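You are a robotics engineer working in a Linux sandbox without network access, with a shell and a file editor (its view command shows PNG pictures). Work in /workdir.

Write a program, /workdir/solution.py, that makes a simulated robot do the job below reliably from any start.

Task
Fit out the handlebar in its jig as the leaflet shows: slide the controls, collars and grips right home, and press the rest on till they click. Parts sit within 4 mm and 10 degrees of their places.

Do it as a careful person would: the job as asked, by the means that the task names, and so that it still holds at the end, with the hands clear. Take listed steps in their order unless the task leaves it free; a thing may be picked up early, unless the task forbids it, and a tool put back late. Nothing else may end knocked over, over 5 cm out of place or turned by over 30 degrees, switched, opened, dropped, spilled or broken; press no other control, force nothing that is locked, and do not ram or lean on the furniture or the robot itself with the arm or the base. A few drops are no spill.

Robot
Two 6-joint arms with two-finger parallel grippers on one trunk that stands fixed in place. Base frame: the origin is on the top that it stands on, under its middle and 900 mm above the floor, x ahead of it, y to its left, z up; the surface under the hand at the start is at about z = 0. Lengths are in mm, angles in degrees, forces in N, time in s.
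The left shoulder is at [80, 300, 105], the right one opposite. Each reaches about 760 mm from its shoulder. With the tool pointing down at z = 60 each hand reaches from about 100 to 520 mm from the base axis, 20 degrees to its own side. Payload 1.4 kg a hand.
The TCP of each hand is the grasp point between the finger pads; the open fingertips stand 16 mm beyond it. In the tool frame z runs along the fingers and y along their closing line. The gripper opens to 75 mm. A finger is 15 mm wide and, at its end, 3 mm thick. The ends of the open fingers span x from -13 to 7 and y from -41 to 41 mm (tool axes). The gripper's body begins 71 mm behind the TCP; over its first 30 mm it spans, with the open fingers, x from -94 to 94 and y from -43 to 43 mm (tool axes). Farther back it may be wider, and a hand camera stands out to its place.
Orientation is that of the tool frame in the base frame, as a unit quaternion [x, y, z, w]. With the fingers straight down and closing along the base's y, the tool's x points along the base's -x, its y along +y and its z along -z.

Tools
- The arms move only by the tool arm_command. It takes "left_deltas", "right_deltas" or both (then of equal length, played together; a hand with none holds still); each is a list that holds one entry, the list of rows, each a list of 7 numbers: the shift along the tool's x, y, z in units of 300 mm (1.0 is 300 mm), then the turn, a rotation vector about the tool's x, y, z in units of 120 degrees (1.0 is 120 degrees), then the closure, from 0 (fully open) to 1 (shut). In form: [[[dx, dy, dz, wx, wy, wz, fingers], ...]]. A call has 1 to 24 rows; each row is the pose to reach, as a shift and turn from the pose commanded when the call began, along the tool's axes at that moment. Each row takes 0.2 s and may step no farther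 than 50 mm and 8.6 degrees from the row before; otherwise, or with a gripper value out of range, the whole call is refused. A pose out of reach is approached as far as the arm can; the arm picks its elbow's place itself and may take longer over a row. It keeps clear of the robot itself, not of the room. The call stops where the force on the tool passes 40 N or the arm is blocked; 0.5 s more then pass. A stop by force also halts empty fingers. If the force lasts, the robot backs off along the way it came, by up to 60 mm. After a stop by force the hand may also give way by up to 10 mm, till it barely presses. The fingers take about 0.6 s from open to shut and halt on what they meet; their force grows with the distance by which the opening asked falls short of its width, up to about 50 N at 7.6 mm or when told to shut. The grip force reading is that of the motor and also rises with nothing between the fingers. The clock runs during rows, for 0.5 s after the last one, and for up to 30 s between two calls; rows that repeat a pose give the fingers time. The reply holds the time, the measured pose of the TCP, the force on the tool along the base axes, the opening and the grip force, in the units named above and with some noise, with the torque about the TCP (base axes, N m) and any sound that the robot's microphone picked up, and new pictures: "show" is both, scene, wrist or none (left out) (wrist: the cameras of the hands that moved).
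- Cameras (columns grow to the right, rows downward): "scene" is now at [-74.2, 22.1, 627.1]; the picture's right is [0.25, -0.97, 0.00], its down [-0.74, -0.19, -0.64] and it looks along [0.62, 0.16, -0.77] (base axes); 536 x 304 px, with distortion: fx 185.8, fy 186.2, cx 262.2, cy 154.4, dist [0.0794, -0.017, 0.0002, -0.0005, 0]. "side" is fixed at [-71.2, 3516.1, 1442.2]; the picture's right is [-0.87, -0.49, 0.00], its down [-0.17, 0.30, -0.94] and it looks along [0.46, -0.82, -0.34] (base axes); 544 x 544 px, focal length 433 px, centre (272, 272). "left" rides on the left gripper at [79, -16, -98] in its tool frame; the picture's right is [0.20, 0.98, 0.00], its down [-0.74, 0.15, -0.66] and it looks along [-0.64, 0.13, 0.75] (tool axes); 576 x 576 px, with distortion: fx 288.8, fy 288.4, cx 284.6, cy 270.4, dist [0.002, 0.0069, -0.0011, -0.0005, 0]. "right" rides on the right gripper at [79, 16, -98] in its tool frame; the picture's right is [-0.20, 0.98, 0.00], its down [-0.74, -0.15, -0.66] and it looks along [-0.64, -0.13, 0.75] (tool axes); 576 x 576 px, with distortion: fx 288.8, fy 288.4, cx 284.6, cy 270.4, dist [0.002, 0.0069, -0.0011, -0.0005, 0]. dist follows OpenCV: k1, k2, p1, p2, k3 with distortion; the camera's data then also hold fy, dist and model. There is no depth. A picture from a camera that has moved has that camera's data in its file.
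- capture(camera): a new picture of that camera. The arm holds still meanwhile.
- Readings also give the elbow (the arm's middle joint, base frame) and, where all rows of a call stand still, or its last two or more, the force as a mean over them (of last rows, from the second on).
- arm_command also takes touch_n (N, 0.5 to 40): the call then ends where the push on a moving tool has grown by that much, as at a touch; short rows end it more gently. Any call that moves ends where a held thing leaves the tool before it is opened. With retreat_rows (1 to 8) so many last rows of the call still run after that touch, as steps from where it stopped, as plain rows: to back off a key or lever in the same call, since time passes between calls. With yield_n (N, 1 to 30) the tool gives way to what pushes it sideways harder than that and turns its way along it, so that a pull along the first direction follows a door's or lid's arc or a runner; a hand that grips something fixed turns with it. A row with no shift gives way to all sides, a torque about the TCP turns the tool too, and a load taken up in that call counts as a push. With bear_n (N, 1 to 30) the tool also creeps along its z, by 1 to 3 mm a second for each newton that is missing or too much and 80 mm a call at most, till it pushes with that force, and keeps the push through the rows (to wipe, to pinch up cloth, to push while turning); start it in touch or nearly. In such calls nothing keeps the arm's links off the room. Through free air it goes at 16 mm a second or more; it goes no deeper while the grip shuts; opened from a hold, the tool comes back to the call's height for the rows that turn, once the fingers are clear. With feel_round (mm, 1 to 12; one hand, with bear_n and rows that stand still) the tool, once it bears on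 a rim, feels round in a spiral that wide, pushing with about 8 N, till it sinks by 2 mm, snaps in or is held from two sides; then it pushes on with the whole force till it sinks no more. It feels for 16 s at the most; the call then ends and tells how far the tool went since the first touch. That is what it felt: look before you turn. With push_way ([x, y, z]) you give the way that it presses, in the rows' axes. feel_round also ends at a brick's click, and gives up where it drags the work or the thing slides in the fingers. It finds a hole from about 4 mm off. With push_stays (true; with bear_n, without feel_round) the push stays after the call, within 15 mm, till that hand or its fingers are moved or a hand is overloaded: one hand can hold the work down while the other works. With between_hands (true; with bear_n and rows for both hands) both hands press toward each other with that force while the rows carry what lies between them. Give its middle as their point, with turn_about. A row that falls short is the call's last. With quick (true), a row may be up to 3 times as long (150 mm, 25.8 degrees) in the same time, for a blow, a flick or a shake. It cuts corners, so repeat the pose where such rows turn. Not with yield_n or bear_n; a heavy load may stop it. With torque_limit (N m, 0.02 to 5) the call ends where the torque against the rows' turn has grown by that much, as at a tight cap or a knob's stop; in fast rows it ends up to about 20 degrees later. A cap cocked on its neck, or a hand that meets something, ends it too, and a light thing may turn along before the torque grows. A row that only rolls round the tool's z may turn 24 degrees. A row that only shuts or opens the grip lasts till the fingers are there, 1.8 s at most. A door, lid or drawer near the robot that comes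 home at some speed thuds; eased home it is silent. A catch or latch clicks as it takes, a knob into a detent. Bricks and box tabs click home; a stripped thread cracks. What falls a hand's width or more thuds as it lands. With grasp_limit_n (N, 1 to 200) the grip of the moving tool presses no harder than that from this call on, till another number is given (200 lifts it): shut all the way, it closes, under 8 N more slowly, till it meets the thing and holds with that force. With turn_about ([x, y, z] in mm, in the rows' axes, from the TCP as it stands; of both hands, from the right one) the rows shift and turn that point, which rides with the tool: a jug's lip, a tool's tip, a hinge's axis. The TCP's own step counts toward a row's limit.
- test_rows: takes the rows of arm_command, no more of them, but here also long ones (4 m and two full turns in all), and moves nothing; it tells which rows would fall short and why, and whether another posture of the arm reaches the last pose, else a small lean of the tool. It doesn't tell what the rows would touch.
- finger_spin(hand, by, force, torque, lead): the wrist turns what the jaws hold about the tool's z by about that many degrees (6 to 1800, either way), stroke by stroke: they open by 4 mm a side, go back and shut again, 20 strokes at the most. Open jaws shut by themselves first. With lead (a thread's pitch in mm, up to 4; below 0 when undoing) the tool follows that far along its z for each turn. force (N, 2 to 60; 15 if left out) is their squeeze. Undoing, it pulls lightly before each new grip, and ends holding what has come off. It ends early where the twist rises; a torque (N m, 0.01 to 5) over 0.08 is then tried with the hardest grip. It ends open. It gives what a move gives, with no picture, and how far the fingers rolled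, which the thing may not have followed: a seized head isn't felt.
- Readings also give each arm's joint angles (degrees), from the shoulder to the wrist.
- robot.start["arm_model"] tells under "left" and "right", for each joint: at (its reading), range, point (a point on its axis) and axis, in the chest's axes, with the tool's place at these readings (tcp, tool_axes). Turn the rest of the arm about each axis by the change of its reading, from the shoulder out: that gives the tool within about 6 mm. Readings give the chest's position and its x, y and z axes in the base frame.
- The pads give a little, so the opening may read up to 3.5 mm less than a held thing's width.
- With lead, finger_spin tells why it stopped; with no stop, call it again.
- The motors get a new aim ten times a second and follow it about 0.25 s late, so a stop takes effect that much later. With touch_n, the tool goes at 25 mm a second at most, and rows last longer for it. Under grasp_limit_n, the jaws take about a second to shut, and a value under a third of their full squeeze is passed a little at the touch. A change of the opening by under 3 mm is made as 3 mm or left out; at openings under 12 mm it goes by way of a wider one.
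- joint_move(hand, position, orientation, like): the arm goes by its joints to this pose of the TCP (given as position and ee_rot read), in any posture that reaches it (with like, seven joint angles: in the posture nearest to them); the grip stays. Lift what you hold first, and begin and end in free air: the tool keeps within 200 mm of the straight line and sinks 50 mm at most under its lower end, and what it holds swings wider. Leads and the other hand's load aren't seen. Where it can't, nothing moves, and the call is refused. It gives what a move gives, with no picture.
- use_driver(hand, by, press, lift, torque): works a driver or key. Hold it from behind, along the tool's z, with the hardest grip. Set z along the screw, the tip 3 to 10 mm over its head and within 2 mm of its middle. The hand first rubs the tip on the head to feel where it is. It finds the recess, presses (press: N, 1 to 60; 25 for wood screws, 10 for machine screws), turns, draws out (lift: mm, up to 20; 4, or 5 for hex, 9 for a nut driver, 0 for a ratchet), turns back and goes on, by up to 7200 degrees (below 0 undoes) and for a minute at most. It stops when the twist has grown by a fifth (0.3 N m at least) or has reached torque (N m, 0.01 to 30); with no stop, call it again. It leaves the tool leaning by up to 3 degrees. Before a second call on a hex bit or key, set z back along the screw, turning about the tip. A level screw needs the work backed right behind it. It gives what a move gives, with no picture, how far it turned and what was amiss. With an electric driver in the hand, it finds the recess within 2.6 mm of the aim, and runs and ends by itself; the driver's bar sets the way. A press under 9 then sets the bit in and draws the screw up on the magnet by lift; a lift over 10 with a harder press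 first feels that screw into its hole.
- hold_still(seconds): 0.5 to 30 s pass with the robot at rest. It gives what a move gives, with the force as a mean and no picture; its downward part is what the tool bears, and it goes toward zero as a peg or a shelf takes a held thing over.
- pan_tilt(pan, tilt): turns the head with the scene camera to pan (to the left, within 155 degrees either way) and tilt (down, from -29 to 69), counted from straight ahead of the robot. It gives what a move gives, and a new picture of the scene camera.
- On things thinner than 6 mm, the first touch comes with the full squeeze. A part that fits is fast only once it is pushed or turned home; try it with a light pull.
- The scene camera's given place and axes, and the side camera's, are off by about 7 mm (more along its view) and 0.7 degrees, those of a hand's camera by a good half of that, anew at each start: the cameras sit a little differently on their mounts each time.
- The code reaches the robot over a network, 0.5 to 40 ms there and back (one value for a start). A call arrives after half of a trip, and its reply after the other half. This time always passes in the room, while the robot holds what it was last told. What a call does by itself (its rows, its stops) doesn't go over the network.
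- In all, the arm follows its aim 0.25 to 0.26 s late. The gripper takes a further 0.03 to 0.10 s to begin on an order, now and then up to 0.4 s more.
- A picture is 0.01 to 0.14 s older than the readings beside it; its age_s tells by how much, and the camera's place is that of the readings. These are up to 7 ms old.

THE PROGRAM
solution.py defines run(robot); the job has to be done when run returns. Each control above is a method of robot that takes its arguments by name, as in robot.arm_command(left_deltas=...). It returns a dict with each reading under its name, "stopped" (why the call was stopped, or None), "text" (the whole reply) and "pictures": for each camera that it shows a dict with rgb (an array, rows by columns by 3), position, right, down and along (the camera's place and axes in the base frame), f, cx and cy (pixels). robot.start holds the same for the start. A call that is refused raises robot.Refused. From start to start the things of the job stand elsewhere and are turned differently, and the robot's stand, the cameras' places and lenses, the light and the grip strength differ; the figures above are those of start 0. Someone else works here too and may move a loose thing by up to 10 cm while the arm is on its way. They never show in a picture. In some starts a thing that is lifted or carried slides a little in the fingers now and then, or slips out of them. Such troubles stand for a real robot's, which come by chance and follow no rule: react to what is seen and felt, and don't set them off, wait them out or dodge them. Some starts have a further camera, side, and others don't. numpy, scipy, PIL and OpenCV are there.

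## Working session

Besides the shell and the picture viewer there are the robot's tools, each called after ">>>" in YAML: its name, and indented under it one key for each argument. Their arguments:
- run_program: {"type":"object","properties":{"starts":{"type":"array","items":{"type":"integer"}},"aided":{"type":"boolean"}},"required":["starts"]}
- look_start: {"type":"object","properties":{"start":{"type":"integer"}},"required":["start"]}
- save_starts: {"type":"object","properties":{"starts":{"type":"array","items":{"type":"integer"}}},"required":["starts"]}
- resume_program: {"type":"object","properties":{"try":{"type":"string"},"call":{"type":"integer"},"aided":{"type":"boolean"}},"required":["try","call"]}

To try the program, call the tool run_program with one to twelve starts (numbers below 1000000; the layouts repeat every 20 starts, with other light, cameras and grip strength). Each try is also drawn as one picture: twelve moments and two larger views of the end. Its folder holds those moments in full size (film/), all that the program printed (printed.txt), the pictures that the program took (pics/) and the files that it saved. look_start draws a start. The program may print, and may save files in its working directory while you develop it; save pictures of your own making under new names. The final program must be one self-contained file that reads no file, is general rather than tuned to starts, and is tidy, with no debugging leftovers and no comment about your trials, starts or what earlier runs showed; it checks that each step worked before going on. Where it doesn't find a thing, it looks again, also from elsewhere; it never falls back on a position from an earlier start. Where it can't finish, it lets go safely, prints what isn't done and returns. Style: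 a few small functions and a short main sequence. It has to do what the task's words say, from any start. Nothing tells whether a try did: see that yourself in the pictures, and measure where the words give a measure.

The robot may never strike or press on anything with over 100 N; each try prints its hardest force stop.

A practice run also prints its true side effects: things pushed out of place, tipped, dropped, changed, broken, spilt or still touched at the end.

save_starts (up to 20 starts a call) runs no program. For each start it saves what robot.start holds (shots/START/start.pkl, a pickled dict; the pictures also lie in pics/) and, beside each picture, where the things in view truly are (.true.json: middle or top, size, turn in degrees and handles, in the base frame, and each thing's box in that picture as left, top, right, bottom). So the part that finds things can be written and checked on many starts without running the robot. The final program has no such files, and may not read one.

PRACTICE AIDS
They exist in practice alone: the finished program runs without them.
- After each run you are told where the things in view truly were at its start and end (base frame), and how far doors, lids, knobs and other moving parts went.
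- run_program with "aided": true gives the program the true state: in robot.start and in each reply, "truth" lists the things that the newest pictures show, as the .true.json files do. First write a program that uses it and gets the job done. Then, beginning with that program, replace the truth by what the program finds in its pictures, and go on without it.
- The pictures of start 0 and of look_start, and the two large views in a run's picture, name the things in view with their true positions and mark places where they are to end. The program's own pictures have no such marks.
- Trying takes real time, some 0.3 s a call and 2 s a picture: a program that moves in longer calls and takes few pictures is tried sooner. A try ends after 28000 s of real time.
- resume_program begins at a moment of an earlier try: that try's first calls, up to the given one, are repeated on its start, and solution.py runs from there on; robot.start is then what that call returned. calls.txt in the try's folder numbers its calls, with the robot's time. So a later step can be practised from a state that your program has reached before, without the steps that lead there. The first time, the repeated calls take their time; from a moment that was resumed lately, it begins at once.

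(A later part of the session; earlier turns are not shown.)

View /tmp/a.png

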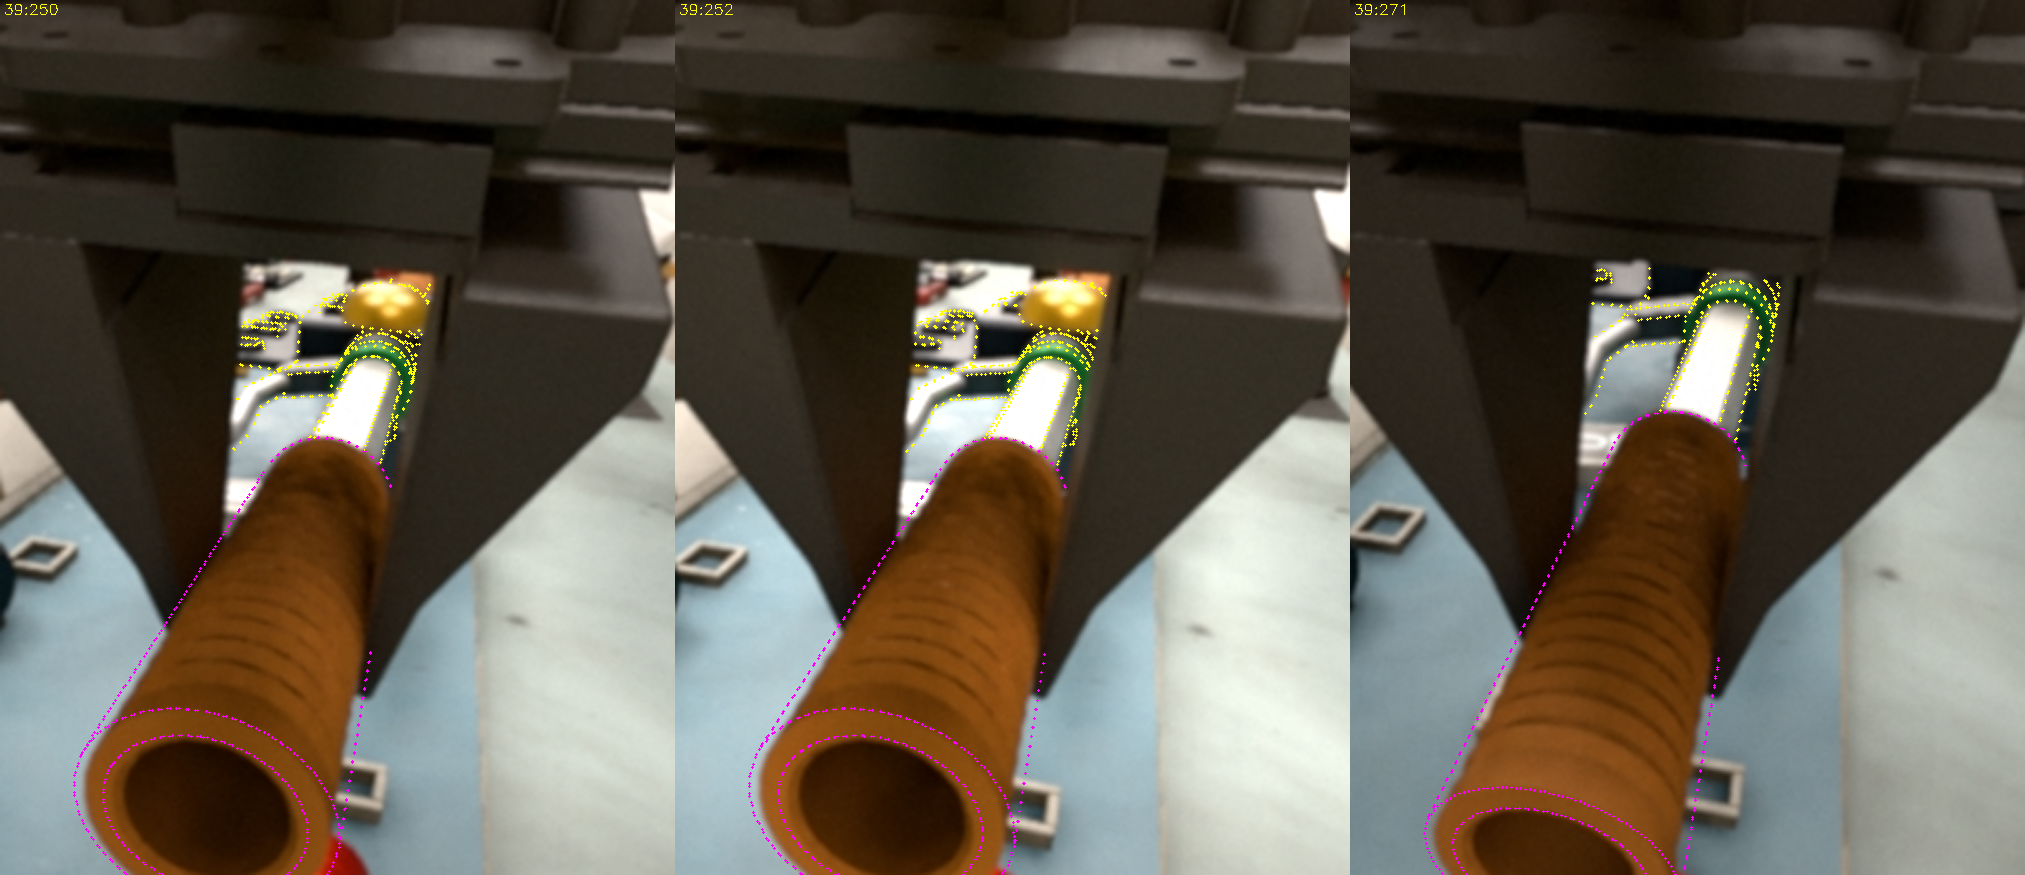

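```bash
cd /workdir; ls; wc -l src/*
```

```text
__pycache__
dev
mk.sh
pics
runs
shots
solution.py
src
start0
  178 src/a_geometry.py
  177 src/b_things.py
  109 src/c_picture.py
  230 src/d_arm.py
  131 src/e_looking.py
  374 src/f_job.py
   70 src/g_main.py
 1269 total
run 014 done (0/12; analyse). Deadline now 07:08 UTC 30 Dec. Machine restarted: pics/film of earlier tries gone
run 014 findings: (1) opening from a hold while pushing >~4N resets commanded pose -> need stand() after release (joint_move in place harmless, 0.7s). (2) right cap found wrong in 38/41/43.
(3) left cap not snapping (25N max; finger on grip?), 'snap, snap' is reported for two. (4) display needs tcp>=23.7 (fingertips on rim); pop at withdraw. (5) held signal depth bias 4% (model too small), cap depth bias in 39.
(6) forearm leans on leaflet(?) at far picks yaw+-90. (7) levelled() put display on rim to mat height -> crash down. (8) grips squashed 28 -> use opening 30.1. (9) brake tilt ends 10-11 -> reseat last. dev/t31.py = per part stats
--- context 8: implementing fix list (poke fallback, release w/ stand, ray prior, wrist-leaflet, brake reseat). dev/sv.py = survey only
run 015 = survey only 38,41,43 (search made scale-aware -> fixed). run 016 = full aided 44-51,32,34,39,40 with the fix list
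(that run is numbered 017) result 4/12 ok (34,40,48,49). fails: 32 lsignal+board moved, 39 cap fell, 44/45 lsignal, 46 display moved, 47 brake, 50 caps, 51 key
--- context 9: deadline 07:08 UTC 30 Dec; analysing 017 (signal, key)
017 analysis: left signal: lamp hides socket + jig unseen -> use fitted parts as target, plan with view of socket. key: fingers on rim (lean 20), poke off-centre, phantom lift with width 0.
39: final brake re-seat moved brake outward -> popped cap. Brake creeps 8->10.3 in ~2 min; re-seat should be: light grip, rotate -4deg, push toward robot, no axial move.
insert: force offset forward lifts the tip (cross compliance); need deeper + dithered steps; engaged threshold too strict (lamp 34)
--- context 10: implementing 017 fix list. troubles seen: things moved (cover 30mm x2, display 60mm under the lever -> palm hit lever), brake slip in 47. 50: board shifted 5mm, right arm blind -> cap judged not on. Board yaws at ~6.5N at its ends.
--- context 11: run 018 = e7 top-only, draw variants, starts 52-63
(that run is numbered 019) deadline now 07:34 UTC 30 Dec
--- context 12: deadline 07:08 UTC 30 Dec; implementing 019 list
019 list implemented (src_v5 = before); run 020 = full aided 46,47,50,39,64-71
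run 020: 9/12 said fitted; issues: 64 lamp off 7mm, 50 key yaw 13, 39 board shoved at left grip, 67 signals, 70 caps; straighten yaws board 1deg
```

```bash
cd /workdir; cat src/a_geometry.py src/b_things.py
```

```text
"""Fits out the handlebar in the leaflet's order.

The world frame is the jig's: origin in the middle of the bar, y along it to the left, z up. Poses are
4 x 4 matrices, lengths are in mm. Things are found by colour in the hand cameras' pictures and then
measured by fitting their outlines; the jig serves as the target that corrects the arms' readings.
"""
from contextlib import suppress

import cv2
import numpy as np
from scipy.spatial import cKDTree
from scipy.spatial.transform import Rotation

inv, norm = np.linalg.inv, np.linalg.norm
UP = np.array([0.0, 0.0, 1.0])
RANDOM = np.random.default_rng(0)


# ---------------------------------------------------------------- poses

def pose(p=(0, 0, 0), R=np.eye(3)):
    T = np.eye(4)
    T[:3, :3], T[:3, 3] = R, p
    return T


def twist(v):
    """The pose of a shift and a rotation vector."""
    return pose(v[:3], cv2.Rodrigues(np.array(v[3:], float))[0])


def between(A, B):
    """Shift and rotation vector that lead from pose A to pose B, in A's axes."""
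    T = inv(A) @ B
    return np.r_[T[:3, 3], Rotation.from_matrix(T[:3, :3]).as_rotvec()]


def turn(axis, degrees):
    return twist(np.r_[0, 0, 0, np.eye(3)["xyz".index(axis)] * np.radians(degrees)])


def heading(T):
    return np.degrees(np.arctan2(T[1, 0], T[0, 0]))


def shifted(T, by):
    return pose(by) @ T


def carry(T, points):
    return np.asarray(points) @ T[:3, :3].T + T[:3, 3]


def unit(v):
    return v / (norm(v, axis=-1, keepdims=True) + 1e-12)


def doubt(mm, degrees):
    """Covariance of a pose from the spreads of its shift and its turn."""
    return np.diag(np.r_[np.ones(3) * mm, np.ones(3) * np.radians(degrees)] ** 2)


def pointing(yaw, lean, roll=0):
    """Fingers down with the camera toward the robot, then leant to the camera's side and turned."""
    return turn("z", yaw) @ turn("x", roll) @ turn("y", 180 - lean)


# ---------------------------------------------------------------- shapes

def loft(outlines, at=(0, 0, 0), axis="z"):
    """A solid through stacked outlines: its quads, its edges and the two quads that meet at each edge."""
    P = np.roll(np.array(outlines, float), "zxy".index(axis), axis=2) + at
    Q = np.roll(P, -1, axis=1)
    quads = np.stack([P[:-1], Q[:-1], Q[1:], P[1:]], 2)
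    n = np.arange(quads[..., 0, 0].size).reshape(quads.shape[:2])
    edges = np.r_[np.stack([P[1:-1], Q[1:-1]], 2), np.stack([P[:-1], P[1:]], 2)]
    sides = np.r_[np.stack([n[:-1], n[1:]], 2), np.stack([np.roll(n, 1, 1), n], 2)]
    return quads.reshape(-1, 4, 3), edges.reshape(-1, 2, 3), sides.reshape(-1, 2)


def lathe(profile, at=(0, 0, 0), axis="z", start=0.0, n=28):
    """A round solid from (radius, height) pairs; a start angle leaves a flat on it."""
    a = np.linspace(start, 2 * np.pi - start, n, endpoint=start > 0)
    return loft([np.c_[r * np.cos(a), r * np.sin(a), np.full(n, h)] for r, h in profile], at, axis)


def oblong(profile, at=(0, 0, 0)):
    """A solid from (half length, half width, height) triples."""
    return loft([[(a, b, h), (-a, b, h), (-a, -b, h), (a, -b, h)] for a, b, h in profile], at)


def box(x0, x1, half, z0, z1, y=0):
    a = (x1 - x0) / 2
    return oblong([(0, 0, z0), (a, half, z0), (a, half, z1), (0, 0, z1)], (x0 + a, y, 0))


def rounded_box(x0, x1, half, z0, z1, r):
    bend = np.radians([0, 30, 60, 90])
    a = np.concatenate([bend + k * np.pi / 2 for k in range(4)])
    corners = np.repeat([(1, 1), (-1, 1), (-1, -1), (1, -1)], 4, axis=0) * ((x1 - x0) / 2 - r, half - r)
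    levels = [(0, 0, z0)] + [(1, r * np.sin(b), z0 + r - r * np.cos(b)) for b in bend]
    levels += [(1, r * np.cos(b), z1 - r + r * np.sin(b)) for b in bend] + [(0, 0, z1)]
    return loft([np.c_[k * corners + s * np.c_[np.cos(a), np.sin(a)], np.full(16, h)] for k, s, h in levels],
                ((x0 + x1) / 2, 0, 0))


def tube(outer, inner, half, flat=np.inf):
    """A tube along y, whose bore may have a flat at its top."""
    a = np.arange(28) * np.pi / 14
    skin, bore = (np.c_[np.minimum(r * np.cos(a), top), r * np.sin(a)] for r, top in ((outer, np.inf), (inner, flat)))
    stations = (bore, -half), (skin, -half), (skin, half), (bore, half), (bore, -half), (skin, -half)
    return loft([np.c_[outline, np.full(28, y)] for outline, y in stations], axis="y")


def dome(r, z0, z1, top):
    return [(0, z0), (r, z0)] + [(r * np.cos(a), z1 + (top - z1) * np.sin(a)) for a in np.linspace(0, np.pi / 2, 7)]


def rod(path, r):
    """A round rod along level points (x, y, z) that run in y."""
    a = np.arange(12) * np.pi / 6
    stations = [(path[0], 0)] + [(p, r) for p in path] + [(path[-1], 0)]
    return loft([np.c_[z + s * np.cos(a), x + s * np.sin(a), np.full(12, y)] for (x, y, z), s in stations], axis="y")


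def dotted(quads):
    """Points about 3 mm apart all over the quads."""
    def dots(a, b, c, d):
        s, t = (np.linspace(0, 1, 2 + int(max(norm(u), norm(v)) / 3)) for u, v in ((b - a, c - d), (d - a, c - b)))
        s, t = s[:, None, None], t[:, None]
        return ((a + s * (b - a)) * (1 - t) + (d + s * (c - d)) * t).reshape(-1, 3)
    points = np.concatenate([dots(*quad) for quad in quads])
    return points[np.unique(np.round(points / 2.5), axis=0, return_index=True)[1]]


class Shape:
    """Solids that form one rigid thing."""

    def __init__(self, *solids):
        starts = np.cumsum([0] + [len(solid[0]) for solid in solids])
        self.quads = np.concatenate([solid[0] for solid in solids])
        self.edges = np.concatenate([solid[1] for solid in solids])
        self.sides = np.concatenate([solid[2] + start for solid, start in zip(solids, starts)])
        self.normals = unit(np.cross(self.quads[:, 2] - self.quads[:, 0], self.quads[:, 3] - self.quads[:, 1]))
        self.real = (norm(self.normals[self.sides], axis=2) > 0.5).all(1)
        self.real &= norm(self.edges[:, 0] - self.edges[:, 1], axis=1) > 1e-6
        self.sharp = self.normals[self.sides].prod(1).sum(1) < 0.8
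        self.skin, self.skins = dotted(self.quads), [dotted(solid[0]) for solid in solids]

    def facing(self, eye):
        return ((eye - self.quads[:, 0]) * self.normals).sum(1) > 1e-6

    def outline(self, eye, step):
        """Points on the rims and sharp edges that face the eye, step radians apart, with their directions."""
        front = self.facing(eye)[self.sides]
        shown = self.real & ((front[:, 0] != front[:, 1]) | (self.sharp & front.all(1)))
        a, b = self.edges[shown, 0], self.edges[shown, 1]
        length = np.cumsum(np.r_[0, norm(unit(a - eye) - unit(b - eye), axis=1)])
        t = np.interp(np.arange(step / 2, length[-1], step), length, np.arange(len(length)))
        a, b, t = a[t.astype(int)], b[t.astype(int)], t[:, None] % 1
        near = t * norm(a - eye, axis=1, keepdims=True) / norm(b - eye, axis=1, keepdims=True)
        return a + near / (1 - t + near) * (b - a), unit(b - a)


def hidden(points, blockers):
    """Which points lie behind one of the blockers (shape, pose), all in the camera's axes."""
    out, rays = np.zeros(len(points), bool), unit(points)
    for shape, T in blockers:
        front = shape.facing(inv(T)[:3, 3])
        quads, normals = carry(T, shape.quads[front]), shape.normals[front] @ T[:3, :3].T
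        middle = unit(quads.sum((0, 1)))
        cone = (unit(quads) @ middle).min(initial=1)
        near = np.flatnonzero(~out & ((rays @ middle >= cone) | (cone < 0.1)))
        behind = points[near] @ normals.T < (normals * quads[:, 0]).sum(1) - 0.15
        for k in range(4):
            behind &= points[near] @ np.cross(quads[:, k], quads[:, (k + 1) % 4]).T <= 0
        out[near] = behind.any(1)
    return out


# ---------------------------------------------------------------- the hand, the jig and the parts

def finger(side):
    sections = [(-69, 0, 0, 3, 0), (-69, -94, 6.3, 3, 27), (-58, -90, 6.3, 3, 26), (-45, -60.3, 6.3, 3.1, 19),
                (-10.3, -28.6, 6.3, 0.8, 6.7), (16, -5.4, 6.7, -0.1, 2.6), (16, 0, 0, 1, 0)]
    return Shape(loft([[(x1, side * (gap + thick), z), (x0, side * (gap + thick), z), (x0, side * gap, z),
                        (x1, side * gap, z)][::side] for z, x0, x1, gap, thick in sections]))


FINGERS = {side: finger(side) for side in (1, -1)}
PALM = Shape(box(-94, 8, 50, -101, -62), lathe([(0, -210), (38, -210), (38, -101), (0, -101)], (-44, 0, 0)))
CAMERA = Shape(box(-13, 13, 13, -24, 2))
FINGERTIP, WRIST = pose((0.6, 0, 16)), np.array([-44, 0, -166])


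def fingers(opening):
    return [(shape, pose((0, side * opening / 2, 0))) for side, shape in FINGERS.items()]


def hand(opening):
    return fingers(opening) + [(PALM, np.eye(4))]


MAT = -82.0          # height of the mat under the bar
TABLE = -94.0        # height of the table that the mat's board and the robot stand on
AHEAD = 178.0        # foot of the leaflet, which leans back by 1 in 5
LEAFLET = -250, 170  # its right and its left edge
TUBE_END = 208.0     # end of the bar's tube, out of which a tapered plug stands
BAR_END = 210.0
RIM = 5.2            # height of the rims round the sockets

JIG = Shape(
    rounded_box(-51.5, 42, 34, -19.3, 12, 2),
    rounded_box(42, 82, 54, -9.5, -4.5, 1.5),
    lathe([(0, -TUBE_END), (11, -TUBE_END), (11, TUBE_END), (0, TUBE_END)], axis="y", start=np.arccos(8.5 / 11)),
    lathe([(0, -BAR_END), (8.1, -BAR_END), (9.3, -TUBE_END)], axis="y"),
    lathe([(9.3, TUBE_END), (8.1, BAR_END), (0, BAR_END)], axis="y"),
    lathe([(0, -56), (15, -56), (15, -34)], axis="y"),
    lathe([(15, 34), (15, 56), (0, 56)], axis="y"),
    oblong([(28.1, 23.1, 12), (28.1, 23.1, 16.3), (25.9, 20.9, 16.3), (25.9, 20.9, 12)], (6, 0, 0)),
    oblong([(10.2, 10.2, -4.5), (10.2, 10.2, 0.3), (7.8, 7.8, 0.3), (7.8, 7.8, -4.5)], (67, 0, 0)),
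    lathe([(9.7, 12), (9.7, 16.3), (7.8, 16.3), (7.8, 12)], (-40, 0, 0)),
    *[lathe([(9.7, -4.5), (9.7, -0.6), (7.7, -0.6), (7.7, -4.5)], (66.8, y, 0)) for y in (42, -42)],
    *[box(-0.3, 12.3, 1.1, 11, 12.2, y) for y in (-6, -2, 2, 6)])

BAR_DOTS = np.array([(0, side * y, 8.5) for side in (1, -1) for y in range(65, 205, 27)])
JIG_COLOURS = [(BAR_DOTS, (1.05, 1.05, 1.1)),
               (np.r_[BAR_DOTS[::2] + (24, 0, 0), BAR_DOTS[1::2] - (24, 0, 8)], (0.53, 0.67, 0.75)),
               (np.array([(x, y, 12) for x in (-45, -20, 5, 30) for y in (-28, 28)]), (0.56, 0.59, 0.64))]


def rubber(width):
    """A grip that the fingers have squashed to this width."""
    quads, edges, sides = tube(16.3, 12.6, 50)
    scale = (np.clip(width / 32.4, 0.7, 1), 1, 1)
    return Shape((quads * scale, edges * scale, sides))


RING, FOOT = tube(15.7, 12.1, 8.8, flat=9.7), box(-7.6, 7.6, 7.6, -25.6, -14.5)
SWITCH = Shape(RING, FOOT, box(-24.1, -12.9, 8.4, -3.1, 13.6), box(-24, -13.9, 5.7, 13.6, 18.5))
BELL = Shape(lathe(dome(18.6, 18.8, 23.7, 34.5)), RING, FOOT, box(-26.8, -10, 3.9, 11.8, 14.6))
THROTTLE = Shape(RING, FOOT, box(-35.3, -14.5, 8.6, -8.3, -3.8))
BRAKE = Shape(rod([(37.3, 4.6, 1.6), (45.2, 31.4, 1.6), (40.1, 71.2, 1.6), (42.1, 104, 1.6)], 4.6),
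              RING, box(14.5, 41.9, 7.5, -5.1, 4.6), FOOT)
COLLAR = Shape(tube(15.7, 11.9, 4.8))
GRIP = rubber(32.4)
CAP = Shape(lathe([(0, 0), (12.7, 0), (12.7, -7), (15.9, -7), (15.9, 5), (14, 7), (0, 7)], axis="y"))
DISPLAY = Shape(box(-19.9, -13.7, 15.3, 13, 13.8), box(-24.7, 24.7, 19.9, 0, 13.7), box(-21.7, 21.7, 16.8, 13, 13.75))
COVER = Shape(oblong([(29, 24.2, 16.1), (29, 24.2, 0), (31.9, 26.9, 0), (31.9, 26.9, 16.5), (23, 18.1, 16.5),
                      (23, 18.1, 16.1), (29, 24.2, 16.1), (29, 24.2, 0)]))
KEY = Shape(lathe([(0, 0), (6.95, 0), (6.95, 13.35), (5.4, 14), (0, 14)]))
LAMP = Shape(lathe([(0, -16), (11.2, -16), (15.8, -12), (15.8, 14.9), (13.2, 16), (0, 16)], axis="x"),
             box(-6.8, 6.8, 6.8, -23, -14))
SIGNAL = Shape(lathe(dome(10.1, 6.1, 16, 22.7)), lathe([(0, 0.5), (5.6, 0.5), (5.6, 6.1)]))


class Part:
    """A part with the colours of its first solids, its place, its height over the mat, and the holds that it allows."""

    def __init__(self, name, shape, colours, home, height, holds):
        self.name, self.shape, self.colours, self.home, self.holds = name, shape, colours, home, holds
        self.lying = pose((0, 0, MAT + height))
        self.on_bar = norm(home[[0, 2], 3]) < 1
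        self.way = np.array([0, -np.sign(home[1, 3]), 0]) if self.on_bar else -UP
        self.entry = TUBE_END - abs(home[1, 3]) - shape.skin[:, 1].min() if self.on_bar else RIM
        along = self.way @ home[:3, :3]
        self.nose = along * (shape.skin @ along).max()
        self.soft, self.round, self.clicks = shape is GRIP, shape in (KEY, SIGNAL), shape is CAP or not self.on_bar
        self.cradled, self.spins = shape not in (DISPLAY, COVER, KEY), np.array([1, 1, 0.01 if self.round else 1])
        self.slack = 16 if self.on_bar else 12
        self.pose, self.found_at, self.taken_at, self.caught, self.fitted = None, None, None, False, False
        self.tries, self.presses, self.heard, self.shunned = 0, 0, 0, []

    def unsure(self, mm, degrees):
        """Covariance of its pose where it rests. The brake lever's weight tips it; a round part shows no spin."""
        if self.engaged():
            return doubt(1 + 1.5 * abs(self.way), self.spins * (3, 3 + 5 * (self.shape is BRAKE), 3))
        return doubt((mm, mm, 1), self.spins * (0.7, 0.7 + 5 * (self.shape is BRAKE), degrees))

    def levelled(self):
        """Its pose with the scatter of the measurement taken out, where it is in its fitting or on the mat."""
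        if self.engaged():
            return self.before_home(1 if self.clicks else self.shortfall())
        if self.pose[2, 3] > self.lying[2, 3] + 20:
            return self.pose
        return pose((*self.pose[:2, 3], 0)) @ turn("z", 0 if self.round else heading(self.pose)) @ self.lying

    def before_home(self, distance):
        return shifted(self.home, -self.way * distance)

    def at_rest(self):
        """Its pose once it is fitted: a ring hangs in its play, and the brake lever droops."""
        height = -0.6 * (not self.clicks) if self.on_bar else 0.6
        return shifted(self.home, UP * height) @ turn("y", 10 * (self.shape is BRAKE))

    def shortfall(self):
        """How far it still has to go along its way."""
        return (self.home[:3, 3] - self.pose[:3, 3]) @ self.way

    def engaged(self):
        """Whether the bar or its socket has caught it, and it is still there."""
        if not self.caught or self.pose is None:
            return False
        return self.shortfall() < self.entry + 3 and norm(np.cross(self.pose[:3, 3] - self.home[:3, 3], self.way)) < 7

    def seated(self):
        return norm(self.pose[:3, 3] - self.home[:3, 3]) < 4

    def choices(self):
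        """The ways to take it; once it only lacks its click, the ways to set the shut fingers before its back."""
        if not (self.clicks and self.engaged()):
            return self.holds
        if self.on_bar:
            return holds((0, 14, 0), 0, [0], [15], -30) + holds((0, 14, 0), 0, [180], [15], 30)
        return holds((0, 0, self.shape.skin[:, 2].max() + 5), 0, range(0, 360, 30), [0, 5, 10, 15, 20])


def holds(tip, width, yaws, leans, roll=0):
    """Poses of the tool in a part's frame, with the widths held, best first."""
    return [(pose(tip) @ pointing(yaw, lean, roll) @ inv(FINGERTIP), width) for lean in leans for yaw in yaws]


def leaflet():
    """The parts in the leaflet's order."""
    def pair(name, shape, colours, y, hold):
        return [Part(f"{side} {name}", shape, colours, turn("z", yaw) @ pose((0, y, 0)), 16, hold)
                for side, yaw in (("right", 180), ("left", 0))]
    leans, round_about = (10, 15, 20, 25, 30, 0), range(-120, 121, 15)
    iron, steel = (0.38, 0.4, 0.43), (0.64, 0.66, 0.7)
    return [
        Part("light switch", SWITCH, [(0.17, 0.36, 0.58)], pose((0, -65, 0)), 26,
             holds((-4.2, 0, -6), 39.8, [90], [20, 25, 30], 2)),
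        Part("bell", BELL, [(0.72, 0.61, 0.3)], pose((0, 65, 0)), 26, holds((0, 0, 19), 37.2, [-90], [15])),
        Part("throttle", THROTTLE, [(0.68, 0.14, 0.09)], pose((0, -83, 0)), 26,
             holds((-10, 0, -12), 51.4, [90], [38])),
        Part("brake lever", BRAKE, [(0.8, 0.82, 0.85), iron, steel], pose((0, 83, 0)), 26,
             holds((13.1, -1, -4), 58.2, [-90], [36, 34])),
        *pair("collar", COLLAR, [(0.14, 0.48, 0.29)], 97, holds((0, 2, -3.5), 31.4, [-90], [30, 20, 10])),
        *pair("grip", GRIP, [(0.62, 0.39, 0.21)], 152, holds((0, 0, -7), 32.6, [-90], [20])),
        *pair("end cap", CAP, [(0.54, 0.13, 0.08)], BAR_END, holds((0, 3.5, -4.5), 31.4, [-90], [30, 24, 18])),
        Part("display", DISPLAY, [(0.48, 0.91, 0.63)], pose((6, 0, 12)), 0,
             holds((0, 0, 10.3), 49.6, [-90, 90], leans) + holds((0, 0, 10.3), 39.8, [0, 180], leans)),
        Part("cover", COVER, [(0.99, 0.62, 0.43)], pose((6, 0, 12)), 0,
             holds((0, 0, 7), 53.8, [0, 180], leans) + holds((0, 0, 7), 63.8, [-90, 90], leans)),
        Part("key", KEY, [(0.31, 0.62, 0.45)], pose((-40, 0, 12)), 0, holds((0, 0, 10), 13.6, round_about, leans[:4])),
        Part("lamp", LAMP, [(0.16, 0.17, 0.18)], pose((67, 0, 18.5)), 23,
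             holds((0, 0, -5), 32, [-90, 90], leans) + holds((0, 0, -6), 31.6, [0, 180], leans)),
        *[Part(f"{side} signal", SIGNAL, [(0.92, 0.74, 0.37)], pose((66.8, y, -4.5)), 0,
               holds((0, 0, 10), 19.2, round_about, leans[:5])) for side, y in (("right", -42), ("left", 42))]]


def steps(parts):
    """The parts one by one, but the end caps together: pressed against each other, they don't push the jig along."""
    caps = [part for part in parts if part.shape is CAP]
    return [caps if part in caps else [part] for part in parts if part is not caps[1]]
```

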